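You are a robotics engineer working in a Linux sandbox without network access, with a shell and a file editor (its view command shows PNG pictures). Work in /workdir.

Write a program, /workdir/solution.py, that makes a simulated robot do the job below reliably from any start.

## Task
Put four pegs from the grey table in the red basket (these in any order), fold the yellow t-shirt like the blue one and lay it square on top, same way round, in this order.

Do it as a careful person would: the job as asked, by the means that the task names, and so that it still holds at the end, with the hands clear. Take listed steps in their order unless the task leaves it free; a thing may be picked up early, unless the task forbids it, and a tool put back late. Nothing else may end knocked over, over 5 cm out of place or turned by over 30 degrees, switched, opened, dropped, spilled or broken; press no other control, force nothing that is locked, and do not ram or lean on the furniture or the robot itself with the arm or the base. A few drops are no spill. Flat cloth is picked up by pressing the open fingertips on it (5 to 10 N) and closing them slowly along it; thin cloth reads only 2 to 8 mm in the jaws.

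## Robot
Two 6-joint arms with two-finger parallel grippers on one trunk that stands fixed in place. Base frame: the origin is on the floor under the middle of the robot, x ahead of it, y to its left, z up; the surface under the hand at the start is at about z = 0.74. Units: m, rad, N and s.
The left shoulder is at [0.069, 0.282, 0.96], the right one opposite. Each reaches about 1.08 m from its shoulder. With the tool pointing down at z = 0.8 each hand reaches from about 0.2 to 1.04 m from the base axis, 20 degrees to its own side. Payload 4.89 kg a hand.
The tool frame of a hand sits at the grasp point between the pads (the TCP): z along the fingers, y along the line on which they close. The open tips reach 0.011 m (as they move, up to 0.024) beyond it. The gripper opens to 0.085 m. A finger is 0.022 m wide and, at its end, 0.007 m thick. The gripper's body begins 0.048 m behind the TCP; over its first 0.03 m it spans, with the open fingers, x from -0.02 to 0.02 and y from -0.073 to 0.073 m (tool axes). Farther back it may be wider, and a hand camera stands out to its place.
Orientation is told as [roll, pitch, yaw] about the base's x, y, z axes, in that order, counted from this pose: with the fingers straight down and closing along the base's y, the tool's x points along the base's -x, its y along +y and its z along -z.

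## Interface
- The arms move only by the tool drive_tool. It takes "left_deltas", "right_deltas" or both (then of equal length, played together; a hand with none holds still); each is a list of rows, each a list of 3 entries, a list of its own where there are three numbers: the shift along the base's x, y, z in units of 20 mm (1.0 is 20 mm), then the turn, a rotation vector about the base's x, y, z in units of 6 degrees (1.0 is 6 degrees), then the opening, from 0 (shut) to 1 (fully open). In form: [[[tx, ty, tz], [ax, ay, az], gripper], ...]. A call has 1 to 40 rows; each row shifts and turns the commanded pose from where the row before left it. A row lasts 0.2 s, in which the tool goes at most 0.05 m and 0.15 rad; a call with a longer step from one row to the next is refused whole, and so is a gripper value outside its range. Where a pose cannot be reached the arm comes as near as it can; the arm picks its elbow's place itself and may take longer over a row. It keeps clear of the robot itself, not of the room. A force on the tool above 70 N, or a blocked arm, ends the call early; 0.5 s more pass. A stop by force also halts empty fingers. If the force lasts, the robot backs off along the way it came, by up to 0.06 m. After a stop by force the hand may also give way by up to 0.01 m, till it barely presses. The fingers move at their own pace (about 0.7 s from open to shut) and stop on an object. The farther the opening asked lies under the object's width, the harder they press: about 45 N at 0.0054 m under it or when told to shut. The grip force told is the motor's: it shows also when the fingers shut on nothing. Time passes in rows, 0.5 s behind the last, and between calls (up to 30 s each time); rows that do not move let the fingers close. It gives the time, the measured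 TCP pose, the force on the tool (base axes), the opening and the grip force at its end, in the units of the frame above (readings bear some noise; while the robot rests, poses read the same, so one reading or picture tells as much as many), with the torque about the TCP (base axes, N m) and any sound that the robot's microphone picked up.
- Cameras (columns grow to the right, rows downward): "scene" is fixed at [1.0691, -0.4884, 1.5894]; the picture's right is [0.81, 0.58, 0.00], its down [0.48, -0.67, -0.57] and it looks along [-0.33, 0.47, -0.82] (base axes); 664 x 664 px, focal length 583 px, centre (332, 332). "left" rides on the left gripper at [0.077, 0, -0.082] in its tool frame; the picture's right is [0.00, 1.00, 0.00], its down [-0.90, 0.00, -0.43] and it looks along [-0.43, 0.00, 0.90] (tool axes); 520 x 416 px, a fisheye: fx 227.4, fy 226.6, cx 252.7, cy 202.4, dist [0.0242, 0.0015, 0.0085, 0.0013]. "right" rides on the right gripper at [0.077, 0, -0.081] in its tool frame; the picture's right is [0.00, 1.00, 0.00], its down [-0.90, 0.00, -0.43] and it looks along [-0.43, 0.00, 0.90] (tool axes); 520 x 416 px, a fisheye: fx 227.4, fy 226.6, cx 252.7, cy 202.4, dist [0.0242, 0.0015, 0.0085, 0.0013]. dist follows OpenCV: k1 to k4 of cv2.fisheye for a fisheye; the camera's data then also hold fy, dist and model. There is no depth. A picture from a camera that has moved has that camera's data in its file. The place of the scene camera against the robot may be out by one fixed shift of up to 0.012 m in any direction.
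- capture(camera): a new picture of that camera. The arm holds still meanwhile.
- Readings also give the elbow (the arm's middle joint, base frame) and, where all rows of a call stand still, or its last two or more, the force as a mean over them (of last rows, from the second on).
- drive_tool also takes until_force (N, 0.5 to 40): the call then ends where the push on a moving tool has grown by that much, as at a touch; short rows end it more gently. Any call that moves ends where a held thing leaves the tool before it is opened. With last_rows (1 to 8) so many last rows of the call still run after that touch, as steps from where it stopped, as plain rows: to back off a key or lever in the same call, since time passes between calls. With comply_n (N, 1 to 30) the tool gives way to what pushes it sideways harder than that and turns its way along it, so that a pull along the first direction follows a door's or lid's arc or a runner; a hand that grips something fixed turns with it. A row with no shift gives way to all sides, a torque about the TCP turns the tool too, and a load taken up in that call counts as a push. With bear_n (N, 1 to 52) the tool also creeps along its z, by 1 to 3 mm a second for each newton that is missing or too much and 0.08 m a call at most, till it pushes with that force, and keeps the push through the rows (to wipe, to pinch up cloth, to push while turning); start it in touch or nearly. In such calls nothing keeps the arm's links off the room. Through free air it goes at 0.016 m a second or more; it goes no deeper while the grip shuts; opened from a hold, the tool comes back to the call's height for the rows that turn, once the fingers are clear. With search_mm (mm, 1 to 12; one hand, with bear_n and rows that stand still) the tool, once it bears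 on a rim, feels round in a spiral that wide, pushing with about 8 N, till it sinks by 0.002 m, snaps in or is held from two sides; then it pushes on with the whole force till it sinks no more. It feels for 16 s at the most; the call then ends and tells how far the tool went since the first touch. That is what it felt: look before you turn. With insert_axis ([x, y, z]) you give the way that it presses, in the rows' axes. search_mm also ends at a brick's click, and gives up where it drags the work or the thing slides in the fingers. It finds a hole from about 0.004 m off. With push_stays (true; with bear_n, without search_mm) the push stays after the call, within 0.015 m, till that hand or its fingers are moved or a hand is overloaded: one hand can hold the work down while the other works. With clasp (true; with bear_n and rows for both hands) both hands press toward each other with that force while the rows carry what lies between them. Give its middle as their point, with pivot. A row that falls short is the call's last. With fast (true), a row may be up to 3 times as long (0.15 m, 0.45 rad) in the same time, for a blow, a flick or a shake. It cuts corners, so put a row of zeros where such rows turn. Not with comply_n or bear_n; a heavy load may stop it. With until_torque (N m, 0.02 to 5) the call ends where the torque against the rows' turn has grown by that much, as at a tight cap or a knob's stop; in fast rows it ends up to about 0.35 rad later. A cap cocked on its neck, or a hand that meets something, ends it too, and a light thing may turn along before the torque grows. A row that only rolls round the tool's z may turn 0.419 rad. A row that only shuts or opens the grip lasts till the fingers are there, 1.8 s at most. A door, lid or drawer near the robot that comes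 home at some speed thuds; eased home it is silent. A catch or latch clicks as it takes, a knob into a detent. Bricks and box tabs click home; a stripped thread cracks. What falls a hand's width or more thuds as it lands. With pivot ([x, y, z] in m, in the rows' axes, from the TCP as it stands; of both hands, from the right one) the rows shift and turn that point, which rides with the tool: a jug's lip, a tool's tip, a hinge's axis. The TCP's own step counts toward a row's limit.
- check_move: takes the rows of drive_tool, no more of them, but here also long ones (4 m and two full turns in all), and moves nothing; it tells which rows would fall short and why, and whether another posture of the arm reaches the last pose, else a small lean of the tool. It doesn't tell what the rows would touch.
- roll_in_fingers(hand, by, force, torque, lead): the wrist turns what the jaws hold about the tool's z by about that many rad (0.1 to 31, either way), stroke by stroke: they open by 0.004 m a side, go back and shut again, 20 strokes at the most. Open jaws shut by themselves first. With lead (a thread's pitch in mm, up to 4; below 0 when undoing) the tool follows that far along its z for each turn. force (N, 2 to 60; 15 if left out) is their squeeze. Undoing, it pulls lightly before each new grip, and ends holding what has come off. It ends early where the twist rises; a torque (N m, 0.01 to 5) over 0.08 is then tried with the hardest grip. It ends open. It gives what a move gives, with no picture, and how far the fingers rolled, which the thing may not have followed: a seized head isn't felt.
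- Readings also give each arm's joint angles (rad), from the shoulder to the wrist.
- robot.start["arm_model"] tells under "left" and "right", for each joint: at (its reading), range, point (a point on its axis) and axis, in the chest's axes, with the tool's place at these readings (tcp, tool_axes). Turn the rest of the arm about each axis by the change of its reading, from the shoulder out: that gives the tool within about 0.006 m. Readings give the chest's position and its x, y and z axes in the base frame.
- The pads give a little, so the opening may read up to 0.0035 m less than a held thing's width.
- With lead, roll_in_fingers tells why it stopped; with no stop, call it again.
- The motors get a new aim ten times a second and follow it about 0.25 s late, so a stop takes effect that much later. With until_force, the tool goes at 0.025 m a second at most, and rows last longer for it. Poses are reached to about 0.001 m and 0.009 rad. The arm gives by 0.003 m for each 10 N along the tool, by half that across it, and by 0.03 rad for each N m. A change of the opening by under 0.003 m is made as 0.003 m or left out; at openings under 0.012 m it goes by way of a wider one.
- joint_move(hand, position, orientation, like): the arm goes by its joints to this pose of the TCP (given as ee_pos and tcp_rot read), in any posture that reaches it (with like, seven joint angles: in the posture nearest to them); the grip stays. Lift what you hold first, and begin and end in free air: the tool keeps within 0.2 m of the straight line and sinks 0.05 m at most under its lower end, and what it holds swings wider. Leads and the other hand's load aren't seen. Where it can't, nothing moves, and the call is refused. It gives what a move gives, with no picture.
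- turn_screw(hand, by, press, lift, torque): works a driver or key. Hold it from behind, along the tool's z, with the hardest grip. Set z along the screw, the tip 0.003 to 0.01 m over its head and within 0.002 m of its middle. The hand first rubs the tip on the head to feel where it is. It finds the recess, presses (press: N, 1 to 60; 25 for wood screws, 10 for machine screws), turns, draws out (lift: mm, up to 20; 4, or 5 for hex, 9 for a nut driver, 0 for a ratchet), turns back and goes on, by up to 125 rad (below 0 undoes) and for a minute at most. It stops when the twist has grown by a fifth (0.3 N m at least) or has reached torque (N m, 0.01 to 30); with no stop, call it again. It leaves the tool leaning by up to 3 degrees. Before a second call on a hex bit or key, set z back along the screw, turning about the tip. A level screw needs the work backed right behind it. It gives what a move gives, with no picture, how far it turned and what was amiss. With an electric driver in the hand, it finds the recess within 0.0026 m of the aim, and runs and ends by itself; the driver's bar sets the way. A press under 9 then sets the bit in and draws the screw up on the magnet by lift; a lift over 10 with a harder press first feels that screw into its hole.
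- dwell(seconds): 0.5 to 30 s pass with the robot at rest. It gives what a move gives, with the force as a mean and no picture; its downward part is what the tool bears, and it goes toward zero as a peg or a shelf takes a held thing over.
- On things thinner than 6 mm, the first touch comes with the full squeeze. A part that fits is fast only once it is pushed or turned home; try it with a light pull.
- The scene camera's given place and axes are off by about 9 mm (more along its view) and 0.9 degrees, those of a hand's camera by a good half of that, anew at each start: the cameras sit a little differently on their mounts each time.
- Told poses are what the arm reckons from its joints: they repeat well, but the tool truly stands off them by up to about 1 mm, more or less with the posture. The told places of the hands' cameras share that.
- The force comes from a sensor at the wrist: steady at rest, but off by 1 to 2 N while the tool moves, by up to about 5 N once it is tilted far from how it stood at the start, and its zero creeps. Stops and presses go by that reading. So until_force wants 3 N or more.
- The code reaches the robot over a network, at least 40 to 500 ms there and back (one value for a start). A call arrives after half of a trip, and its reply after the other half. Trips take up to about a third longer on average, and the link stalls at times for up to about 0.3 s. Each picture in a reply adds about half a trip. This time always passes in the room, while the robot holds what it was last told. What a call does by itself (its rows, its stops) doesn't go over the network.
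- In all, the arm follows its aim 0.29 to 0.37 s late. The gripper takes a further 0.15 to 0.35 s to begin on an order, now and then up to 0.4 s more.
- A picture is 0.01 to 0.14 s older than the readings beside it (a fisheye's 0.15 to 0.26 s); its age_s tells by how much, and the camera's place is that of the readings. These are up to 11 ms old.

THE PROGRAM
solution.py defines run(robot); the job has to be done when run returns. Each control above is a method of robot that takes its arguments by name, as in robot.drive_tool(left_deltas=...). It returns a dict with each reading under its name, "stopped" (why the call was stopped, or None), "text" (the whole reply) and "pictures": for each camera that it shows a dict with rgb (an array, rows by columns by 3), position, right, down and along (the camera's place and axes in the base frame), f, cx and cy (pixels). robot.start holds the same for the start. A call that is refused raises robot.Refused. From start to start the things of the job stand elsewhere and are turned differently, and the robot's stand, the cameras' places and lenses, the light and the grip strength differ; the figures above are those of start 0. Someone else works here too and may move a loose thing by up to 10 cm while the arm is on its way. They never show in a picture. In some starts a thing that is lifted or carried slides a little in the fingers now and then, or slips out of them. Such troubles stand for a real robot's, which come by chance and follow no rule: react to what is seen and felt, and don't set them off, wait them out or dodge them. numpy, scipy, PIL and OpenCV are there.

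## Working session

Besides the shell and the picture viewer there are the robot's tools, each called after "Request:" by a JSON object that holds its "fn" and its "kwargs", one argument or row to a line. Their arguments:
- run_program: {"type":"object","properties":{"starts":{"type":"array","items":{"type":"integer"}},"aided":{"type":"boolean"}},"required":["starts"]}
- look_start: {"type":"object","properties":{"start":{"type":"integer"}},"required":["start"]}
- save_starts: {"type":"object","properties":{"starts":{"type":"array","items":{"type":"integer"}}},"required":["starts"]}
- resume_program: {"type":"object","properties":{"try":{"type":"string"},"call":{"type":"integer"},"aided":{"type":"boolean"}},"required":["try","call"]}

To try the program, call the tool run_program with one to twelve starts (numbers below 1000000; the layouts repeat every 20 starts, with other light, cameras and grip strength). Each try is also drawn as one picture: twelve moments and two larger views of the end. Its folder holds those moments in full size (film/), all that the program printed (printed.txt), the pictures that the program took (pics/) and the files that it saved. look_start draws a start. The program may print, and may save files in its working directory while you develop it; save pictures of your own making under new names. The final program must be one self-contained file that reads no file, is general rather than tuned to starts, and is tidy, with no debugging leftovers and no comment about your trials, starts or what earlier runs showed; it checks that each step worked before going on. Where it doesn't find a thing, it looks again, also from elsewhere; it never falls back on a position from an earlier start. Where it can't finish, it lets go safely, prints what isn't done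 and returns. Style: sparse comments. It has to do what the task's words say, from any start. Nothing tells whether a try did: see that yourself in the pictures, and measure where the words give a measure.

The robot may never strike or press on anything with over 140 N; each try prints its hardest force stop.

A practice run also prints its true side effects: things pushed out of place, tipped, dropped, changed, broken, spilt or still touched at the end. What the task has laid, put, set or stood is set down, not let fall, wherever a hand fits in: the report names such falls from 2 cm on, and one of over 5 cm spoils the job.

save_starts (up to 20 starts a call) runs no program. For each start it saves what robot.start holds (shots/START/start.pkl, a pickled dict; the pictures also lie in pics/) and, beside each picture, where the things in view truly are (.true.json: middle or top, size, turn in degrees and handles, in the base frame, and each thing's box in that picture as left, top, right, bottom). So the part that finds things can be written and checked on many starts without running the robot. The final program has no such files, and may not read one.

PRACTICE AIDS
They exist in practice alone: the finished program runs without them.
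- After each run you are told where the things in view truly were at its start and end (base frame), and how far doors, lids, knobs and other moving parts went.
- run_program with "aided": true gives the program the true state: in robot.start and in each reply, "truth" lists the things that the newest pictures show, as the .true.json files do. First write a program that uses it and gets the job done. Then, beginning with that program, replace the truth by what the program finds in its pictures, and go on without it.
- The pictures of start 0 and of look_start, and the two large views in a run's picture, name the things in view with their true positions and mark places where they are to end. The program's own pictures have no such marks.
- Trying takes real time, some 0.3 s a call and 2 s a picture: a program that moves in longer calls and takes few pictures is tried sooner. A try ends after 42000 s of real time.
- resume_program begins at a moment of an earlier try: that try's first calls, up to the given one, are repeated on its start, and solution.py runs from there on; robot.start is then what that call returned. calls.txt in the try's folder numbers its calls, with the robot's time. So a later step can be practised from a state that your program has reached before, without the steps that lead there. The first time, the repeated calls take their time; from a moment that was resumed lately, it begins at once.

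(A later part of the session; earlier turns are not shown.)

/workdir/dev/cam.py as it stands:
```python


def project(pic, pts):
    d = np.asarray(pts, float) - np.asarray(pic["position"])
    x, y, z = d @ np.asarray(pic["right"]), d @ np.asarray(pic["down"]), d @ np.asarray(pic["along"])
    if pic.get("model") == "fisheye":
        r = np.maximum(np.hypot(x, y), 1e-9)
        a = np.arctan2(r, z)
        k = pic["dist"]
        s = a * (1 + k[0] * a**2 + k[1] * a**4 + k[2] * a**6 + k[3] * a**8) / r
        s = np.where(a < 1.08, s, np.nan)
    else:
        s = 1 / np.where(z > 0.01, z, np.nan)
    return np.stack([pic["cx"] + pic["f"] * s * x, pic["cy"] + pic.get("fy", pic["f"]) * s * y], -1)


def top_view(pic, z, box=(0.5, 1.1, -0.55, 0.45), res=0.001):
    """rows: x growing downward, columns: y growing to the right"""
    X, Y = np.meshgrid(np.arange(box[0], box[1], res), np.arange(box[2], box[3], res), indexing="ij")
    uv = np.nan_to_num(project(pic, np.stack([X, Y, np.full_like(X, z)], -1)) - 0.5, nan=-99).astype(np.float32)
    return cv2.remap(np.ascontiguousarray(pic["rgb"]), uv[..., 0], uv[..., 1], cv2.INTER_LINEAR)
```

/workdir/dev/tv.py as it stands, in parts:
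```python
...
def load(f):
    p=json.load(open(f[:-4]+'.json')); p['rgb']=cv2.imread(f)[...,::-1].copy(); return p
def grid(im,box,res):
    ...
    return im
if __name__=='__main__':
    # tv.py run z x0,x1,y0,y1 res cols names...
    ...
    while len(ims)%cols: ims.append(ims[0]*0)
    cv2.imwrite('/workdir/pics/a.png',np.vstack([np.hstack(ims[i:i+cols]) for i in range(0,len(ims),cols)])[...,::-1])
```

Request:
{"fn": "run_program", "kwargs": {
  "starts": [4,15,1,10,5,3],
  "aided": true
}}

```text
start 4: the program ran to its end; ended at 110 s after 70 calls; force stops 0; side effects: none; picture: runs/005_start4/film.png
truly, at the start (base frame, m): peg middle [0.968, -0.423, 0.748], turned -29.0 degrees; basket top [0.725, 0.27, 0.744], turned -86.0 degrees; peg middle [0.93, 0.316, 0.748], turned -3.0 degrees; peg middle [0.876, 0.206, 0.748], turned -10.0 degrees; peg middle [0.98, -0.346, 0.748], turned 6.0 degrees; yellow t-shirt middle [0.814, -0.05, 0.742], its own corners (two of the hem, then the upper outer ends) [[0.631, -0.185, 0.742], [0.632, 0.084, 0.745], [0.901, 0.159, 0.743], [0.901, -0.259, 0.743]], the middle of its top edge [0.974, -0.05, 0.742], 100% lying open; folded blue t-shirt middle [0.718, -0.367, 0.77], turned -89.0 degrees; folded green t-shirt middle [0.727, -0.375, 0.75], turned -91.0 degrees; red basket middle [0.725, 0.27, 0.765], turned -86.0 degrees; peg jaw middle [0.982, -0.334, 0.748], turned to -0.0 degrees (shut 0.0, open 17.0); peg jaw middle [0.881, 0.216, 0.748], turned to -0.0 degrees (shut 0.0, open 17.0); peg jaw middle [0.977, -0.414, 0.748], turned to -0.0 degrees (shut 0.0, open 17.0); peg jaw middle [0.934, 0.327, 0.748], turned to -0.0 degrees (shut 0.0, open 17.0)
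truly, at the end (base frame, m): peg middle [0.968, -0.423, 0.748], turned -29.0 degrees; basket top [0.725, 0.27, 0.744], turned -86.0 degrees; peg middle [0.93, 0.316, 0.748], turned -3.0 degrees; peg middle [0.876, 0.206, 0.748], turned -10.0 degrees; peg middle [0.98, -0.346, 0.748], turned 6.0 degrees; yellow t-shirt middle [0.717, -0.366, 0.798], its own corners (two of the hem, then the upper outer ends) [[0.771, -0.329, 0.786], [0.751, -0.439, 0.788], [0.772, -0.331, 0.794], [0.76, -0.4, 0.788]], the middle of its top edge [0.81, -0.387, 0.782], 26% lying open; folded blue t-shirt middle [0.718, -0.367, 0.77], turned -89.0 degrees; red basket middle [0.725, 0.27, 0.765], turned -86.0 degrees; folded green t-shirt middle [0.727, -0.375, 0.75], turned -91.0 degrees; peg jaw middle [0.881, 0.216, 0.748], turned to -0.0 degrees (shut 0.0, open 17.0); peg jaw middle [0.982, -0.334, 0.748], turned to -0.0 degrees (shut 0.0, open 17.0); peg jaw middle [0.934, 0.327, 0.748], turned to -0.0 degrees (shut 0.0, open 17.0); peg jaw middle [0.977, -0.414, 0.748], turned to -0.0 degrees (shut 0.0, open 17.0)
truly, parts that move: peg jaw turns from 0 (shut) to 17 (open) degrees: -0 at the start, -0 to -0 on the way, -0 at the end; peg jaw turns from 0 (shut) to 17 (open) degrees: -0 at the start, -0 to -0 on the way, -0 at the end; peg jaw turns from 0 (shut) to 17 (open) degrees: -0 at the start, -0 to -0 on the way, -0 at the end; peg jaw turns from 0 (shut) to 17 (open) degrees: -0 at the start, -0 to -0 on the way, -0 at the end; peg jaw turns from 0 (shut) to 17 (open) degrees: -0 at the start, -0 to -0 on the way, -0 at the end
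ssing: l p[0.943  0.0034 0.7684] gap 0.0345 F[0.6 0.  1.8] g0.1 r p[ 0.943  -0.1096  0.7685] gap 0.0345 F[ 1.3 -1.   0.3] g0.3
  53.8 [1044s] pressing: l p[0.9433 0.0036 0.7682] gap 0.0348 F[ 0.  -1.   2.3] g0.5 r p[ 0.9433 -0.1097  0.7672] gap 0.0345 F[ 1.3 -1.5  3.4] g0.2
  54.8 [1087s] pressing: l p[0.9425 0.003  0.7679] gap 0.0348 F[0.6 0.2 5.1] g0.9 r p[ 0.9427 -0.1091  0.7669] gap 0.0348 F[ 1.4 -0.6  5.1] g0.8
   inner z {'left': np.float64(0.0018), 'right': np.float64(0.0012)}
  57.9 [1214s] pinched: l p[ 0.935  -0.0096  0.7715] gap 0.0040 F[1.3 1.  0.9] g20.4 r p[ 0.9344 -0.097   0.7712] gap 0.0040 F[ 1.1 -2.1 -1.4] g20.9
  62.4 [1404s] halved: l p[ 0.6326 -0.0044  0.7876] gap 0.0040 F[-0.2 -1.5 -1.5] g21.3 r p[ 0.6335 -0.0917  0.7883] gap 0.0040 F[ 1.9 -2.1  1.6] g20.7
  69.0 [1568s] parked: l p[0.7606 0.1596 0.9497] gap 0.0600 F[0.  0.2 0.2] g0.1 r p[ 0.7596 -0.2594  0.95  ] gap 0.0600 F[ 0.  -0.2 -1.6] g0.1
     shirt {'centre': [0.68, -0.047, 0.755], 'top_z': 0.806, 'own_corners': [[0.629, -0.094, 0.749], [0.633, 0.002, 0.749], [0.66, -0.099, 0.755], [0.653, -0.006, 0.745]], 'lies_open': 0.25, 'neck': [0.665, -0.039, 0.776]}
bundle -0.048499999999999974 0.7580540000000001
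  76.8 [1608s] pressing: l p[0.7005 0.2496 0.9017] gap 0.0853 F[ 1.8 -0.3 -1.8] g0.1 r p[ 0.7428 -0.0484  0.7685] gap 0.0447 F[ 0.5 -0.4 -0.5] g0.1
  77.8 [1633s] pressing: l p[0.7005 0.2496 0.9017] gap 0.0853 F[ 1.7 -0.2 -2. ] g0.1 r p[ 0.7427 -0.0481  0.7657] gap 0.0452 F[-0.1  0.   1.9] g0.5
  78.9 [1658s] pressing: l p[0.7004 0.2496 0.9018] gap 0.0853 F[ 1.7 -0.2 -1.8] g0.1 r p[ 0.7431 -0.0488  0.7649] gap 0.0452 F[-0.9 -0.5  4.9] g0.3
   inner z {'right': np.float64(0.0052)}
  82.3 [1749s] pinched: l p[0.7005 0.2496 0.9017] gap 0.0853 F[ 1.4 -0.1 -2. ] g0.0 r p[ 0.7289 -0.049   0.7768] gap 0.0067 F[-0.9  0.5 -0.7] g12.5
  85.5 [1856s] hanging: l p[0.7005 0.2495 0.9017] gap 0.0853 F[ 1.6 -0.3 -1.9] g0.0 r p[ 0.6604 -0.0481  0.99  ] gap 0.0065 F[ 0.1 -0.3 -0.9] g11.9
  99.1 [2298s] laid: l p[ 0.7206 -0.0509  0.8603] gap 0.0853 F[ 1.8 -0.1 -2.4] g0.0 r p[ 0.6404 -0.3668  0.8135] gap 0.0053 F[ 2.4 -1.4  1.3] g20.7
 109.3 [2391s] parked: l p[0.7597 0.1596 0.9508] gap 0.0600 F[-0.4 -0.2 -0.2] g0.1 r p[ 0.7601 -0.2599  0.9497] gap 0.0605 F[ 0.1 -0.9  0.2] g0.0
     shirt {'centre': [0.717, -0.366, 0.798], 'top_z': 0.823, 'own_corners': [[0.771, -0.329, 0.786], [0.751, -0.439, 0.788], [0.772, -0.331, 0.794], [0.76, -0.4, 0.788]], 'lies_open': 0.26, 'neck': [0.81, -0.387, 0.782]}

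start 15: the program ran to its end; ended at 124 s after 70 calls; force stops 0; side effects: none; picture: runs/005_start15/film.png
truly, at the start (base frame, m): peg middle [0.9, -0.393, 0.748], turned 15.0 degrees; basket top [0.725, 0.27, 0.744], turned -86.0 degrees; peg middle [0.934, 0.27, 0.748], turned 17.0 degrees; peg middle [0.9, -0.332, 0.748], turned 32.0 degrees; peg middle [0.892, 0.214, 0.748], turned -4.0 degrees; yellow t-shirt middle [0.814, -0.05, 0.742], its own corners (two of the hem, then the upper outer ends) [[0.631, -0.185, 0.742], [0.632, 0.084, 0.745], [0.901, 0.159, 0.743], [0.901, -0.259, 0.743]], the middle of its top edge [0.974, -0.05, 0.742], 100% lying open; folded blue t-shirt middle [0.717, -0.366, 0.77], turned -89.0 degrees; folded green t-shirt middle [0.725, -0.375, 0.75], turned -92.0 degrees; red basket middle [0.725, 0.27, 0.765], turned -86.0 degrees; peg jaw middle [0.9, -0.381, 0.748], turned to -0.0 degrees (shut 0.0, open 17.0); peg jaw middle [0.896, -0.321, 0.748], turned to -0.0 degrees (shut 0.0, open 17.0); peg jaw middle [0.896, 0.225, 0.748], turned to -0.0 degrees (shut 0.0, open 17.0); peg jaw middle [0.934, 0.282, 0.748], turned to -0.0 degrees (shut 0.0, open 17.0)
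truly, at the end (base frame, m): peg middle [0.9, -0.393, 0.748], turned 15.0 degrees; basket top [0.725, 0.27, 0.744], turned -86.0 degrees; peg middle [0.934, 0.27, 0.748], turned 17.0 degrees; peg middle [0.9, -0.332, 0.748], turned 32.0 degrees; peg middle [0.892, 0.214, 0.748], turned -4.0 degrees; yellow t-shirt middle [0.692, -0.362, 0.796], its own corners (two of the hem, then the upper outer ends) [[0.754, -0.33, 0.785], [0.747, -0.406, 0.79], [0.703, -0.309, 0.806], [0.719, -0.409, 0.793]], the middle of its top edge [0.784, -0.366, 0.782], 27% lying open; folded blue t-shirt middle [0.717, -0.366, 0.77], turned -89.0 degrees; red basket middle [0.725, 0.27, 0.765], turned -86.0 degrees; folded green t-shirt middle [0.725, -0.375, 0.75], turned -92.0 degrees; peg jaw middle [0.896, -0.321, 0.748], turned to -0.0 degrees (shut 0.0, open 17.0); peg jaw middle [0.896, 0.225, 0.748], turned to -0.0 degrees (shut 0.0, open 17.0); peg jaw middle [0.9, -0.381, 0.748], turned to -0.0 degrees (shut 0.0, open 17.0); peg jaw middle [0.934, 0.282, 0.748], turned to -0.0 degrees (shut 0.0, open 17.0)
truly, parts that move: peg jaw turns from 0 (shut) to 17 (open) degrees: -0 at the start, -0 to -0 on the way, -0 at the end; peg jaw turns from 0 (shut) to 17 (open) degrees: -0 at the start, -0 to -0 on the way, -0 at the end; peg jaw turns from 0 (shut) to 17 (open) degrees: -0 at the start, -0 to -0 on the way, -0 at the end; peg jaw turns from 0 (shut) to 17 (open) degrees: -0 at the start, -0 to -0 on the way, -0 at the end
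56.2 [1049s] pressing: l p[0.9488 0.0029 0.7683] gap 0.0345 F[0.3 0.  1.1] g0.0 r p[ 0.9486 -0.0971  0.7686] gap 0.0345 F[1.  0.3 5.1] g0.1
  57.3 [1094s] pressing: l p[0.9487 0.003  0.7676] gap 0.0345 F[ 0.3 -0.5  2.9] g0.3 r p[ 0.9489 -0.097   0.7686] gap 0.0345 F[0.7 0.  7.3] g0.1
  58.7 [1152s] pressing: l p[0.9483 0.0033 0.7675] gap 0.0345 F[ 0.6 -0.2  4.6] g0.6 r p[ 0.9481 -0.0974  0.7682] gap 0.0348 F[1.9 0.8 9.9] g0.2
   inner z {'left': np.float64(0.001), 'right': np.float64(0.0026)}
  67.1 [1489s] pinched: l p[ 0.9345 -0.0038  0.7714] gap 0.0033 F[ 0.1 -0.5  0. ] g27.7 r p[ 0.9349 -0.0908  0.7723] gap 0.0036 F[0.8 0.4 1.6] g3.1
  72.1 [1624s] halved: l p[ 6.378e-01 -4.000e-04  7.873e-01] gap 0.0027 F[-0.1 -0.9  1.6] g28.2 r p[ 0.6366 -0.0876  0.7869] gap 0.0036 F[1.9 0.6 2.4] g3.3
  79.5 [1764s] parked: l p[0.7609 0.1594 0.9492] gap 0.0603 F[ 0.  -0.4 -0.4] g0.0 r p[ 0.7604 -0.2608  0.9489] gap 0.0600 F[ 0.7  0.1 -0.6] g0.1
     shirt {'centre': [0.693, -0.045, 0.752], 'top_z': 0.773, 'own_corners': [[0.637, -0.097, 0.749], [0.633, 0.006, 0.75], [0.685, -0.098, 0.761], [0.663, 0.004, 0.753]], 'lies_open': 0.31, 'neck': [0.593, -0.048, 0.74]}
bundle -0.03799999999999998 0.775
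  87.2 [1811s] pressing: l p[0.6991 0.2501 0.9011] gap 0.0837 F[ 0.5 -0.7 -0.1] g0.1 r p[ 0.7515 -0.0379  0.7645] gap 0.0603 F[ 0.3 -0.1  1.6] g0.6
  88.5 [1857s] pressing: l p[0.6991 0.2501 0.9011] gap 0.0837 F[ 0.7 -0.6  0.1] g0.1 r p[ 0.752  -0.0381  0.7632] gap 0.0603 F[-0.4 -0.3  3.2] g0.7
  89.6 [1896s] pressing: l p[0.699  0.2501 0.9012] gap 0.0837 F[ 0.7 -0.3 -0.1] g0.0 r p[ 0.7528 -0.0382  0.7627] gap 0.0609 F[-1.6  0.   6.3] g1.6
   inner z {'right': np.float64(0.0063)}
  93.7 [2057s] pinched: l p[0.6991 0.2501 0.901 ] gap 0.0837 F[ 0.6 -0.6  0.1] g0.0 r p[ 0.7303 -0.0386  0.777 ] gap 0.0084 F[-0.2 -1.  -0.3] g18.6
  97.1 [2197s] hanging: l p[0.6991 0.25   0.9011] gap 0.0837 F[ 0.7 -0.8 -0.2] g0.0 r p[ 0.6618 -0.037   0.9893] gap 0.0084 F[ 0.  -0.1 -0.6] g18.3
 112.1 [2618s] laid: l p[ 0.7204 -0.0497  0.8593] gap 0.0837 F[ 1.5 -0.5  0.1] g0.1 r p[ 0.6412 -0.3665  0.8132] gap 0.0075 F[2.3 0.8 0.4] g16.3
 123.2 [2749s] parked: l p[0.76   0.1608 0.95  ] gap 0.0603 F[-0.2 -0.7  0. ] g0.1 r p[ 0.76   -0.2602  0.9502] gap 0.0600 F[ 0.2 -0.1 -0.1] g0.1
     shirt {'centre': [0.692, -0.362, 0.796], 'top_z': 0.817, 'own_corners': [[0.754, -0.33, 0.785], [0.747, -0.406, 0.79], [0.703, -0.309, 0.806], [0.719, -0.409, 0.793]], 'lies_open': 0.27, 'neck': [0.784, -0.366, 0.782]}

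start 1: the program ran to its end; ended at 102 s after 71 calls; force stops 0; side effects: none; picture: runs/005_start1/film.png
truly, at the start (base frame, m): peg middle [0.973, -0.307, 0.748], turned 37.0 degrees; basket top [0.725, 0.27, 0.744], turned -86.0 degrees; peg middle [0.919, 0.324, 0.748], turned 12.0 degrees; peg middle [0.903, -0.424, 0.748], turned 0.0 degrees; peg middle [0.944, 0.188, 0.748], turned -43.0 degrees; yellow t-shirt middle [0.814, -0.05, 0.742], its own corners (two of the hem, then the upper outer ends) [[0.631, -0.185, 0.742], [0.632, 0.084, 0.745], [0.901, 0.159, 0.743], [0.901, -0.259, 0.743]], the middle of its top edge [0.974, -0.05, 0.742], 100% lying open; folded blue t-shirt middle [0.718, -0.367, 0.77], turned -89.0 degrees; folded green t-shirt middle [0.727, -0.375, 0.75], turned -91.0 degrees; red basket middle [0.725, 0.27, 0.765], turned -86.0 degrees; peg jaw middle [0.906, -0.413, 0.748], turned to -0.0 degrees (shut 0.0, open 17.0); peg jaw middle [0.969, -0.296, 0.748], turned to -0.0 degrees (shut 0.0, open 17.0); peg jaw middle [0.919, 0.336, 0.748], turned to -0.0 degrees (shut 0.0, open 17.0)
truly, at the end (base frame, m): peg middle [0.973, -0.307, 0.748], turned 37.0 degrees; basket top [0.725, 0.27, 0.744], turned -86.0 degrees; peg middle [0.919, 0.324, 0.748], turned 12.0 degrees; peg middle [0.903, -0.424, 0.748], turned 0.0 degrees; peg middle [0.944, 0.188, 0.748], turned -43.0 degrees; yellow t-shirt middle [0.721, -0.364, 0.796], its own corners (two of the hem, then the upper outer ends) [[0.828, -0.299, 0.768], [0.816, -0.433, 0.775], [0.742, -0.361, 0.798], [0.764, -0.393, 0.797]], the middle of its top edge [0.742, -0.322, 0.819], 27% lying open; folded blue t-shirt middle [0.718, -0.367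, 0.77], turned -89.0 degrees; red basket middle [0.725, 0.27, 0.765], turned -86.0 degrees; folded green t-shirt middle [0.727, -0.375, 0.75], turned -91.0 degrees; peg jaw middle [0.954, 0.194, 0.748], turned to -0.0 degrees (shut 0.0, open 17.0); peg jaw middle [0.906, -0.413, 0.748], turned to -0.0 degrees (shut 0.0, open 17.0); peg jaw middle [0.969, -0.296, 0.748], turned to -0.0 degrees (shut 0.0, open 17.0); peg jaw middle [0.919, 0.336, 0.748], turned to -0.0 degrees (shut 0.0, open 17.0)
truly, parts that move: peg jaw turns from 0 (shut) to 17 (open) degrees: -0 at the start, -0 to -0 on the way, -0 at the end; peg jaw turns from 0 (shut) to 17 (open) degrees: -0 at the start, -0 to -0 on the way, -0 at the end; peg jaw turns from 0 (shut) to 17 (open) degrees: -0 at the start, -0 to -0 on the way, -0 at the end; peg jaw turns from 0 (shut) to 17 (open) degrees: -0 at the start, -0 to -0 on the way, -0 at the end
76, 'own_corners': [[0.628, -0.102, 0.752], [0.633, 0.005, 0.755], [0.893, -0.07, 0.758], [0.882, 0.0, 0.76]], 'lies_open': 0.56, 'neck': [0.967, -0.058, 0.742]}
strip -0.025999999999999968 -0.11499999999999999 0.03300000000000003 -0.12899999999999998 0.954 0.6265000000000001
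  48.4 [897s] pressing: l p[ 0.9476 -0.0336  0.7701] gap 0.0280 F[ 0.  -0.4 -0.9] g0.1 r p[ 0.9478 -0.1079  0.7693] gap 0.0280 F[-0.8 -0.7  0.2] g0.0
  49.3 [934s] pressing: l p[ 0.9475 -0.0337  0.7678] gap 0.0280 F[-0.8 -0.3  1.7] g0.0 r p[ 0.9478 -0.1081  0.7686] gap 0.0280 F[-0.2 -1.1  1.9] g0.3
  50.2 [974s] pressing: l p[ 0.9479 -0.0328  0.7678] gap 0.0280 F[ 0.4 -1.9  3.9] g0.1 r p[ 0.9479 -0.1081  0.7682] gap 0.0280 F[ 0.6 -1.   5. ] g0.3
   inner z {'left': np.float64(0.0012), 'right': np.float64(0.0013)}
  53.5 [1104s] pinched: l p[ 0.9377 -0.0387  0.7723] gap 0.0000 F[-0.3 -0.6 -1.8] g15.3 r p[ 0.9373 -0.1016  0.7717] gap 0.0020 F[-0.3 -0.9 -0.9] g22.8
  57.6 [1251s] halved: l p[ 0.6274 -0.0165  0.7816] gap 0.0000 F[-0.2 -0.7 -1.6] g15.1 r p[ 0.6283 -0.0794  0.7809] gap 0.0016 F[-1.9 -2.6 -0.8] g22.9
  64.7 [1380s] parked: l p[0.7596 0.1602 0.9497] gap 0.0608 F[ 0.2  0.1 -0.2] g0.0 r p[ 0.7605 -0.2601  0.951 ] gap 0.0608 F[-0.3 -0.3  0.8] g0.0
     shirt {'centre': [0.723, -0.057, 0.756], 'top_z': 0.801, 'own_corners': [[0.623, -0.096, 0.752], [0.638, 0.021, 0.756], [0.701, -0.063, 0.75], [0.689, -0.039, 0.745]], 'lies_open': 0.29, 'neck': [0.69, -0.104, 0.778]}
bundle -0.05399999999999998 0.798
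  70.9 [1441s] pressing: l p[0.7    0.25   0.9012] gap 0.0852 F[ 0.6 -1.2 -2.2] g0.0 r p[ 0.784  -0.0547  0.7699] gap 0.0456 F[ 0.8 -0.5  4.7] g1.5
   inner z {'right': np.float64(0.009)}
  79.0 [1737s] pinched: l p[0.7001 0.25   0.9011] gap 0.0852 F[ 1.  -1.2 -2.2] g0.1 r p[ 0.7624 -0.0542  0.7823] gap 0.0076 F[0.2 0.6 0.4] g7.6
  81.5 [1815s] hanging: l p[0.7    0.2499 0.9011] gap 0.0852 F[ 1.  -1.7 -1.9] g0.1 r p[ 0.6997 -0.0537  0.9888] gap 0.0076 F[-0.2  0.5 -0.3] g7.4
  93.0 [2243s] laid: l p[ 0.7201 -0.0495  0.8599] gap 0.0852 F[ 0.4 -1.6 -2.5] g0.1 r p[ 0.6453 -0.3674  0.8163] gap 0.0072 F[ 0.2 -0.4  0.9] g6.2
 101.9 [2360s] parked: l p[0.7597 0.1595 0.9502] gap 0.0608 F[ 0.7 -0.4 -0.9] g0.1 r p[ 0.7599 -0.2602  0.9498] gap 0.0600 F[-0.7 -1.  -0.2] g0.1
     shirt {'centre': [0.721, -0.364, 0.796], 'top_z': 0.849, 'own_corners': [[0.828, -0.299, 0.768], [0.816, -0.433, 0.775], [0.742, -0.361, 0.798], [0.764, -0.393, 0.797]], 'lies_open': 0.27, 'neck': [0.742, -0.322, 0.819]}

start 10: the program ran to its end; ended at 149 s after 73 calls; force stops 0; side effects: none; picture: runs/005_start10/film.png
truly, at the start (base frame, m): peg middle [0.916, 0.208, 0.748], turned -30.0 degrees; basket top [0.725, 0.27, 0.744], turned -86.0 degrees; peg middle [0.966, -0.417, 0.748], turned 16.0 degrees; peg middle [0.877, 0.324, 0.748], turned 24.0 degrees; peg middle [0.942, -0.36, 0.748], turned 4.0 degrees; yellow t-shirt middle [0.814, -0.05, 0.742], its own corners (two of the hem, then the upper outer ends) [[0.631, -0.185, 0.742], [0.632, 0.084, 0.745], [0.901, 0.159, 0.743], [0.901, -0.259, 0.743]], the middle of its top edge [0.974, -0.05, 0.742], 100% lying open; folded blue t-shirt middle [0.718, -0.367, 0.77], turned -89.0 degrees; folded green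 t-shirt middle [0.727, -0.375, 0.75], turned -91.0 degrees; red basket middle [0.725, 0.27, 0.765], turned -86.0 degrees; peg jaw middle [0.945, -0.348, 0.748], turned to -0.0 degrees (shut 0.0, open 17.0); peg jaw middle [0.966, -0.405, 0.748], turned to -0.0 degrees (shut 0.0, open 17.0); peg jaw middle [0.875, 0.335, 0.748], turned to -0.0 degrees (shut 0.0, open 17.0)
truly, at the end (base frame, m): peg middle [0.916, 0.208, 0.748], turned -30.0 degrees; basket top [0.725, 0.27, 0.744], turned -86.0 degrees; peg middle [0.966, -0.417, 0.748], turned 16.0 degrees; peg middle [0.877, 0.324, 0.748], turned 24.0 degrees; peg middle [0.942, -0.36, 0.748], turned 4.0 degrees; yellow t-shirt middle [0.71, -0.367, 0.798], its own corners (two of the hem, then the upper outer ends) [[0.765, -0.337, 0.789], [0.748, -0.443, 0.785], [0.746, -0.319, 0.795], [0.763, -0.406, 0.787]], the middle of its top edge [0.811, -0.382, 0.779], 26% lying open; folded blue t-shirt middle [0.718, -0.367, 0.77], turned -89.0 degrees; red basket middle [0.725, 0.27, 0.765], turned -86.0 degrees; folded green t-shirt middle [0.727, -0.375, 0.75], turned -91.0 degrees; peg jaw middle [0.924, 0.216, 0.748], turned to -0.0 degrees (shut 0.0, open 17.0); peg jaw middle [0.945, -0.348, 0.748], turned to -0.0 degrees (shut 0.0, open 17.0); peg jaw middle [0.875, 0.335, 0.748], turned to -0.0 degrees (shut 0.0, open 17.0); peg jaw middle [0.966, -0.405, 0.748], turned to -0.0 degrees (shut 0.0, open 17.0)
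truly, parts that move: peg jaw turns from 0 (shut) to 17 (open) degrees: -0 at the start, -0 to -0 on the way, -0 at the end; peg jaw turns from 0 (shut) to 17 (open) degrees: -0 at the start, -0 to -0 on the way, -0 at the end; peg jaw turns from 0 (shut) to 17 (open) degrees: -0 at the start, -0 to -0 on the way, -0 at the end; peg jaw turns from 0 (shut) to 17 (open) degrees: -0 at the start, -0 to -0 on the way, -0 at the end
2s] pressing: l p[0.9376 0.0093 0.7693] gap 0.0287 F[-2.7 26.5  0.9] g0.0 r p[ 0.9381 -0.0962  0.7703] gap 0.0287 F[  1.6 -27.2   5.6] g0.0
  67.3 [1292s] pressing: l p[0.9375 0.0093 0.7688] gap 0.0293 F[-5.9 30.   3.5] g0.1 r p[ 0.9382 -0.0967  0.77  ] gap 0.0284 F[  4.1 -30.5   7.7] g0.1
  68.5 [1329s] pressing: l p[0.9376 0.0093 0.768 ] gap 0.0296 F[-7.7 34.5  8.1] g0.1 r p[ 0.938  -0.097   0.7697] gap 0.0284 F[  6.8 -35.5   9.4] g0.1
   inner z {'left': np.float64(0.0009), 'right': np.float64(0.0031)}
  76.2 [1616s] pinched: l p[0.934  0.0049 0.7712] gap 0.0041 F[-8.3 57.4  2. ] g3.8 r p[ 0.9352 -0.0903  0.7712] gap 0.0043 F[  7.8 -57.5   0.1] g6.7
  81.7 [1756s] halved: l p[0.6285 0.0017 0.7866] gap 0.0041 F[-5.4 63.3 -1. ] g3.0 r p[ 0.6293 -0.0962  0.7886] gap 0.0041 F[  5.4 -62.1   3.3] g6.5
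  90.0 [1973s] parked: l p[0.759  0.1362 0.9484] gap 0.0603 F[-0.1  0.3 -0.8] g0.1 r p[ 0.7533 -0.2324  0.9456] gap 0.0600 F[ 0.8 -0.2  0.1] g0.1
     shirt {'centre': [0.68, -0.051, 0.754], 'top_z': 0.799, 'own_corners': [[0.635, -0.098, 0.749], [0.633, 0.005, 0.75], [0.657, -0.108, 0.757], [0.63, -0.011, 0.747]], 'lies_open': 0.26, 'neck': [0.669, -0.056, 0.759]}
bundle -0.04649999999999997 0.759
 100.4 [2052s] pressing: l p[0.6994 0.2498 0.9   ] gap 0.0853 F[ 1.  -1.3  1.3] g0.1 r p[ 0.7358 -0.0455  0.7633] gap 0.0600 F[ 0.1 -0.9  1.2] g0.5
 101.5 [2086s] pressing: l p[0.6994 0.2498 0.9   ] gap 0.0853 F[ 1.3 -1.5  1.4] g0.0 r p[ 0.7361 -0.0464  0.7627] gap 0.0603 F[ 0.  -0.1  1.5] g1.0
 102.7 [2124s] pressing: l p[0.6993 0.2498 0.9001] gap 0.0853 F[ 1.  -1.3  1.3] g0.0 r p[ 0.7361 -0.0466  0.7625] gap 0.0603 F[-0.9  0.6  4.7] g0.6
   inner z {'right': np.float64(0.0055)}
 112.1 [2401s] pinched: l p[0.6995 0.2498 0.9   ] gap 0.0853 F[ 1.  -1.5  1.4] g0.1 r p[ 0.7094 -0.0469  0.7788] gap 0.0072 F[ 0.5 -0.6  0. ] g4.8
 115.9 [2477s] hanging: l p[0.6994 0.2498 0.9   ] gap 0.0853 F[ 1.3 -1.3  0.9] g0.1 r p[ 0.6457 -0.0464  0.9899] gap 0.0072 F[-0.1  0.2 -0.2] g4.7
 133.7 [2832s] laid: l p[ 0.7207 -0.0492  0.8611] gap 0.0853 F[ 1.7 -1.7  1.4] g0.1 r p[ 0.6389 -0.3667  0.811 ] gap 0.0064 F[0.9 0.8 1.3] g3.5
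 147.0 [2980s] parked: l p[0.7597 0.1592 0.9494] gap 0.0600 F[0. 0. 0.] g0.0 r p[ 0.7603 -0.261   0.9498] gap 0.0603 F[ 0.  -0.5  0.3] g0.0
     shirt {'centre': [0.71, -0.367, 0.798], 'top_z': 0.828, 'own_corners': [[0.765, -0.337, 0.789], [0.748, -0.443, 0.785], [0.746, -0.319, 0.795], [0.763, -0.406, 0.787]], 'lies_open': 0.26, 'neck': [0.811, -0.382, 0.779]}

start 5: the program ran to its end; ended at 98 s after 59 calls; force stops 0; side effects: none; picture: runs/005_start5/film.png
truly, at the start (base frame, m): peg middle [0.763, -0.246, 0.748], turned 23.0 degrees; basket top [0.725, 0.27, 0.744], turned -86.0 degrees; peg middle [0.749, 0.159, 0.748], turned -12.0 degrees; peg middle [0.902, 0.298, 0.748], turned 10.0 degrees; peg middle [0.9, -0.407, 0.748], turned 32.0 degrees; yellow t-shirt middle [0.814, -0.05, 0.742], its own corners (two of the hem, then the upper outer ends) [[0.631, -0.185, 0.742], [0.632, 0.084, 0.745], [0.901, 0.159, 0.743], [0.901, -0.259, 0.743]], the middle of its top edge [0.974, -0.05, 0.742], 100% lying open; folded blue t-shirt middle [0.715, -0.382, 0.77], turned -88.0 degrees; peg jaw middle [0.761, -0.234, 0.748], turned to -0.0 degrees (shut 0.0, open 17.0); folded green t-shirt middle [0.724, -0.39, 0.75], turned -91.0 degrees; peg jaw middle [0.897, -0.395, 0.748], turned to -0.0 degrees (shut 0.0, open 17.0); red basket middle [0.725, 0.27, 0.765], turned -86.0 degrees; peg jaw middle [0.755, 0.169, 0.748], turned to -0.0 degrees (shut 0.0, open 17.0)
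truly, at the end (base frame, m): peg middle [0.763, -0.246, 0.748], turned 23.0 degrees; basket top [0.725, 0.27, 0.744], turned -86.0 degrees; peg middle [0.749, 0.159, 0.748], turned -12.0 degrees; peg middle [0.902, 0.298, 0.748], turned 10.0 degrees; peg middle [0.9, -0.407, 0.748], turned 32.0 degrees; yellow t-shirt middle [0.695, -0.047, 0.751], its own corners (two of the hem, then the upper outer ends) [[0.747, 0.007, 0.749], [0.748, -0.099, 0.749], [0.705, 0.005, 0.758], [0.718, -0.087, 0.745]], the middle of its top edge [0.802, -0.036, 0.742], 33% lying open; peg jaw middle [0.755, 0.169, 0.748], turned to -0.0 degrees (shut 0.0, open 17.0); peg jaw middle [0.761, -0.234, 0.748], turned to -0.0 degrees (shut 0.0, open 17.0); folded blue t-shirt middle [0.715, -0.382, 0.77], turned -88.0 degrees; red basket middle [0.725, 0.27, 0.765], turned -86.0 degrees; folded green t-shirt middle [0.724, -0.39, 0.75], turned -91.0 degrees; peg jaw middle [0.897, -0.395, 0.748], turned to -0.0 degrees (shut 0.0, open 17.0); peg jaw middle [0.903, 0.31, 0.748], turned to -0.0 degrees (shut 0.0, open 17.0)
truly, parts that move: peg jaw turns from 0 (shut) to 17 (open) degrees: -0 at the start, -0 to -0 on the way, -0 at the end; peg jaw turns from 0 (shut) to 17 (open) degrees: -0 at the start, -0 to -0 on the way, -0 at the end; peg jaw turns from 0 (shut) to 17 (open) degrees: -0 at the start, -0 to -0 on the way, -0 at the end; peg jaw turns from 0 (shut) to 17 (open) degrees: -0 at the start, -0 to -0 on the way, -0 at the end
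0.635, 0.004, 0.752], [0.873, -0.105, 0.754], [0.902, -0.038, 0.766]], 'lies_open': 0.54, 'neck': [0.969, -0.056, 0.742]}
strip 0.014000000000000012 -0.124 0.039000000000000035 -0.13699999999999998 0.956 0.627
  53.4 [915s] pressing: l p[0.9455 0.007  0.7691] gap 0.0283 F[-0.4 -0.6  2.1] g0.1 r p[ 0.9456 -0.1169  0.7688] gap 0.0276 F[0.1 0.5 0.9] g0.2
  54.6 [972s] pressing: l p[0.9456 0.0069 0.7683] gap 0.0283 F[-0.2 -0.4  4.6] g0.1 r p[ 0.9458 -0.117   0.7682] gap 0.0276 F[-0.1  0.6  3.5] g0.6
  55.7 [1013s] pressing: l p[0.9456 0.0069 0.768 ] gap 0.0283 F[-0.4 -0.5  8.7] g1.3 r p[ 0.9454 -0.117   0.7678] gap 0.0276 F[1.4 0.7 6.1] g0.2
   inner z {'left': np.float64(0.001), 'right': np.float64(0.0009)}
  58.7 [1179s] pinched: l p[ 0.9383 -0.0021  0.7709] gap 0.0035 F[0.4 0.  1.3] g41.0 r p[ 0.9388 -0.1068  0.7709] gap 0.0028 F[0.  0.3 0.1] g41.0
  63.7 [1387s] halved: l p[0.6267 0.0041 0.7827] gap 0.0035 F[ 0.5 -0.1  1.5] g40.7 r p[ 0.6264 -0.1009  0.7834] gap 0.0024 F[0.4 2.9 1.9] g40.4
  71.0 [1577s] parked: l p[0.7596 0.1607 0.9516] gap 0.0598 F[-0.2 -0.1 -0.1] g0.1 r p[ 0.7608 -0.26    0.9505] gap 0.0605 F[0.5 0.4 0.2] g0.1
     shirt {'centre': [0.683, -0.047, 0.751], 'top_z': 0.771, 'own_corners': [[0.627, -0.095, 0.749], [0.636, 0.01, 0.75], [0.671, -0.098, 0.758], [0.663, -0.005, 0.745]], 'lies_open': 0.31, 'neck': [0.587, -0.049, 0.722]}
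bundle -0.04699999999999997 0.773
  79.1 [1637s] pressed: l p[0.7001 0.2494 0.8999] gap 0.0851 F[ 0.6 -1.9  2.1] g0.1 r p[ 0.6885 -0.0472  0.7612] gap 0.0829 F[0.5 0.4 2.2] g0.6
  81.2 [1691s] turned: l p[0.7001 0.2494 0.8999] gap 0.0851 F[ 0.6 -2.   2.2] g0.1 r p[ 0.6881 -0.0468  0.7608] gap 0.0829 F[-0.5 -0.7  2.3] g0.9
  84.1 [1769s] turned: l p[0.7001 0.2494 0.8999] gap 0.0851 F[ 0.7 -2.2  2.2] g0.0 r p[ 0.6881 -0.0468  0.7614] gap 0.0829 F[0.1 0.6 1.3] g0.8
  87.1 [1868s] turned: l p[0.7    0.2494 0.8999] gap 0.0851 F[ 0.5 -2.3  1.9] g0.2 r p[ 0.6884 -0.0464  0.7607] gap 0.0829 F[-0.6  0.6  2.2] g0.1
  90.0 [1963s] turned: l p[0.7001 0.2494 0.8999] gap 0.0851 F[ 0.7 -1.8  2.2] g0.1 r p[ 0.6884 -0.0462  0.7607] gap 0.0829 F[-0.2  0.2  2.4] g0.9
  96.2 [2047s] parked: l p[0.7604 0.1596 0.9505] gap 0.0592 F[ 0.1 -0.4  0.3] g0.1 r p[ 0.7601 -0.2603  0.9507] gap 0.0595 F[ 0.1  0.6 -0.1] g0.0
     shirt {'centre': [0.695, -0.047, 0.751], 'top_z': 0.771, 'own_corners': [[0.747, 0.007, 0.749], [0.748, -0.099, 0.749], [0.705, 0.005, 0.758], [0.718, -0.087, 0.745]], 'lies_open': 0.33, 'neck': [0.802, -0.036, 0.742]}

start 3: the program ran to its end; ended at 111 s after 72 calls; force stops 0; side effects: none; picture: runs/005_start3/film.png
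truly, at the start (base frame, m): peg middle [0.919, -0.319, 0.748], turned -14.0 degrees; basket top [0.725, 0.27, 0.744], turned -86.0 degrees; peg middle [0.905, -0.393, 0.748], turned -35.0 degrees; peg middle [0.866, 0.271, 0.748], turned 19.0 degrees; peg middle [0.878, 0.222, 0.748], turned -8.0 degrees; yellow t-shirt middle [0.814, -0.05, 0.742], its own corners (two of the hem, then the upper outer ends) [[0.631, -0.185, 0.742], [0.632, 0.084, 0.745], [0.901, 0.159, 0.743], [0.901, -0.259, 0.743]], the middle of its top edge [0.974, -0.05, 0.742], 100% lying open; red basket middle [0.725, 0.27, 0.765], turned -86.0 degrees; folded blue t-shirt middle [0.718, -0.367, 0.77], turned -89.0 degrees; folded green t-shirt middle [0.727, -0.375, 0.75], turned -91.0 degrees; peg jaw middle [0.866, 0.283, 0.748], turned to -0.0 degrees (shut 0.0, open 17.0); peg jaw middle [0.883, 0.233, 0.748], turned to -0.0 degrees (shut 0.0, open 17.0)
truly, at the end (base frame, m): peg middle [0.919, -0.319, 0.748], turned -14.0 degrees; basket top [0.725, 0.27, 0.744], turned -86.0 degrees; peg middle [0.905, -0.393, 0.748], turned -35.0 degrees; peg middle [0.866, 0.271, 0.748], turned 19.0 degrees; peg middle [0.878, 0.222, 0.748], turned -8.0 degrees; yellow t-shirt middle [0.682, -0.367, 0.796], its own corners (two of the hem, then the upper outer ends) [[0.77, -0.313, 0.793], [0.755, -0.434, 0.797], [0.685, -0.315, 0.807], [0.696, -0.408, 0.789]], the middle of its top edge [0.766, -0.369, 0.782], 24% lying open; folded blue t-shirt middle [0.716, -0.367, 0.77], turned -89.0 degrees; red basket middle [0.725, 0.27, 0.765], turned -86.0 degrees; folded green t-shirt middle [0.726, -0.375, 0.75], turned -91.0 degrees; peg jaw middle [0.883, 0.233, 0.748], turned to -0.0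 degrees (shut 0.0, open 17.0); peg jaw middle [0.866, 0.283, 0.748], turned to -0.0 degrees (shut 0.0, open 17.0); peg jaw middle [0.925, -0.308, 0.748], turned to -0.0 degrees (shut 0.0, open 17.0); peg jaw middle [0.914, -0.386, 0.748], turned to -0.0 degrees (shut 0.0, open 17.0)
truly, parts that move: peg jaw turns from 0 (shut) to 17 (open) degrees: -0 at the start, -0 to -0 on the way, -0 at the end; peg jaw turns from 0 (shut) to 17 (open) degrees: -0 at the start, -0 to -0 on the way, -0 at the end; peg jaw turns from 0 (shut) to 17 (open) degrees: -0 at the start, -0 to -0 on the way, -0 at the end; peg jaw turns from 0 (shut) to 17 (open) degrees: -0 at the start, -0 to -0 on the way, -0 at the end
, -0.054, 0.742]}
strip 0.016000000000000014 -0.12599999999999997 0.040000000000000036 -0.12899999999999998 0.955 0.6265000000000001
  52.6 [928s] pressing: l p[0.9442 0.0058 0.7681] gap 0.0393 F[-0.1  0.2  2.4] g0.2 r p[ 0.9438 -0.1156  0.7677] gap 0.0396 F[-1.2  0.3  1. ] g0.1
  53.6 [970s] pressing: l p[0.9433 0.0055 0.7675] gap 0.0389 F[1.4 0.2 4.4] g0.0 r p[ 0.9439 -0.1157  0.7669] gap 0.0396 F[-1.2 -0.2  3.6] g0.3
  54.6 [1007s] pressing: l p[0.9436 0.0056 0.7673] gap 0.0393 F[-0.5  0.3  8.8] g0.7 r p[ 0.9437 -0.1154  0.7668] gap 0.0399 F[ 0.3 -0.6  6.3] g0.8
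   inner z {'left': np.float64(0.001), 'right': np.float64(0.0009)}
  63.2 [1452s] pinched: l p[ 0.9281 -0.0033  0.7707] gap 0.0036 F[1.2 0.  2. ] g31.5 r p[ 0.9279 -0.1065  0.7709] gap 0.0043 F[-1.   0.6 -0.1] g31.5
  67.4 [1585s] halved: l p[0.6402 0.0073 0.7839] gap 0.0033 F[-1.6  0.5  1.4] g31.6 r p[ 0.6398 -0.0965  0.7839] gap 0.0040 F[-1.1  1.2  1.6] g32.3
  73.7 [1686s] parked: l p[0.7603 0.1587 0.9503] gap 0.0597 F[-0.1  0.2  0.1] g0.1 r p[ 0.7607 -0.2594  0.9495] gap 0.0604 F[ 0.   0.2 -0.3] g0.0
     shirt {'centre': [0.697, -0.048, 0.75], 'top_z': 0.771, 'own_corners': [[0.628, -0.118, 0.756], [0.631, 0.024, 0.752], [0.691, -0.098, 0.754], [0.676, -0.003, 0.748]], 'lies_open': 0.33, 'neck': [0.598, -0.042, 0.744]}
bundle -0.04649999999999997 0.7809999999999999
  80.8 [1723s] pressing: l p[0.7003 0.2502 0.9005] gap 0.0828 F[ 0.7 -0.2  1. ] g0.0 r p[ 0.7476 -0.0469  0.7577] gap 0.0815 F[-0.5 -0.4  2.9] g0.4
  82.5 [1768s] pressing: l p[0.7002 0.2502 0.9005] gap 0.0828 F[ 0.5 -0.4  0.8] g0.1 r p[ 0.7487 -0.0464  0.7577] gap 0.0805 F[ 0.8 -1.6  6.9] g2.9
   inner z {'right': np.float64(0.0078)}
  87.2 [1948s] pinched: l p[0.7003 0.2503 0.9004] gap 0.0828 F[ 0.5 -0.6  1.1] g0.1 r p[ 0.7151 -0.0462  0.7777] gap 0.0089 F[-0.1 -0.1 -0.9] g32.0
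  90.0 [2075s] hanging: l p[0.7003 0.2502 0.9004] gap 0.0828 F[ 0.8 -0.2  1.1] g0.0 r p[ 0.6462 -0.047   0.9889] gap 0.0089 F[ 0.7 -0.2 -0.9] g31.8
 101.8 [2508s] laid: l p[ 0.7208 -0.0497  0.8601] gap 0.0828 F[0.6 0.  0.9] g0.0 r p[ 0.6385 -0.3672  0.8104] gap 0.0083 F[0.2 0.6 2. ] g31.5
 110.8 [2609s] parked: l p[0.7602 0.1597 0.9501] gap 0.0604 F[ 0.4 -0.2 -0.3] g0.0 r p[ 0.7602 -0.2596  0.9497] gap 0.0607 F[-0.2  0.   0.4] g0.1
     shirt {'centre': [0.682, -0.367, 0.796], 'top_z': 0.823, 'own_corners': [[0.77, -0.313, 0.793], [0.755, -0.434, 0.797], [0.685, -0.315, 0.807], [0.696, -0.408, 0.789]], 'lies_open': 0.24, 'neck': [0.766, -0.369, 0.782]}
```

```bash
cd /workdir; ls runs/005_start4/pics/*.png | xargs -n1 basename | sed 's/.png//' | tr '\n' ' '
cat > dev/multi.py <<'E'
# multi.py runprefix starts(comma) H item... ; item = index into the run's picture list (1-based, negative ok)[:t = top view around box][:crop]
import sys,glob,os
argv=sys.argv; sys.argv=['x']
exec(open('/workdir/dev/tv.py').read().split("if __name__")[0])
H=int(argv[3]); rows=[]
for s in argv[2].split(','):
    d=f'/workdir/runs/{argv[1]}_start{s}'
    fs=[f for f in sorted(glob.glob(d+'/pics/*.png')) if not os.path.basename(f).startswith('000')]
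    row=[]
    for it in argv[4:]:
        a=it.split(':'); i=int(a[0])
        try: f=fs[i-1 if i>0 else i]
        except IndexError: continue
        p=load(f); im=p['rgb']
        if len(a)>1 and a[1]=='t':
            z,*box=eval(a[2]); res=(box[1]-box[0])/H; im=grid(top_view(p,z,box,res),box,res)
        elif len(a)>1 and a[1]=='c':
            x,y,z,r=eval(a[2]); u=project(p,[[x,y,z]])[0]; k=int(p['f']*r/np.linalg.norm(np.array([x,y,z])-p['position']))
            im=cv2.getRectSubPix(im,(2*k,2*k),tuple(map(float,u)))
        elif len(a)>1:
            x0,y0,x1,y1=eval(a[1]); im=im[y0:y1,x0:x1]
        im=cv2.resize(im,(int(im.shape[1]*H/im.shape[0]),H),interpolation=cv2.INTER_CUBIC if im.shape[0]<H else cv2.INTER_AREA)
        cv2.putText(im,f's{s} '+os.path.basename(f)[:-4],(3,H-6),0,0.45,(0,255,0)); row.append(im)
    rows.append(np.hstack(row))
per=int(os.environ.get('PER',1))
rows=[np.hstack(rows[i:i+per]) for i in range(0,len(rows),per)]
W=max(r.shape[1] for r in rows)
cv2.imwrite('/workdir/pics/a.png',np.vstack([np.pad(r,((0,0),(0,W-r.shape[1]),(0,0))) for r in rows])[...,::-1])
E
python3 dev/multi.py 005 4,15,1,10,5,3 260 4:c:0.8,-0.05,0.75,0.2 5:150,100,370,320 6:150,100,370,320 7:100,60,420,320 8:100,60,420,320 10:c:0.7,-0.05,0.75,0.13 12:c:0.7,-0.05,0.75,0.13
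```

```text
000_left 000_right 000_scene 012_scene 024_left 025_right 026_scene 035_left 036_right 038_left 039_right 041_scene 045_left 046_right 047_scene 056_right 057_left 059_right 060_left 061_scene 064_left 065_scene 067_left 068_scene 070_left 071_scene 073_right 074_left 075_scene 079_right 080_left 082_left 083_right 084_scene 
```

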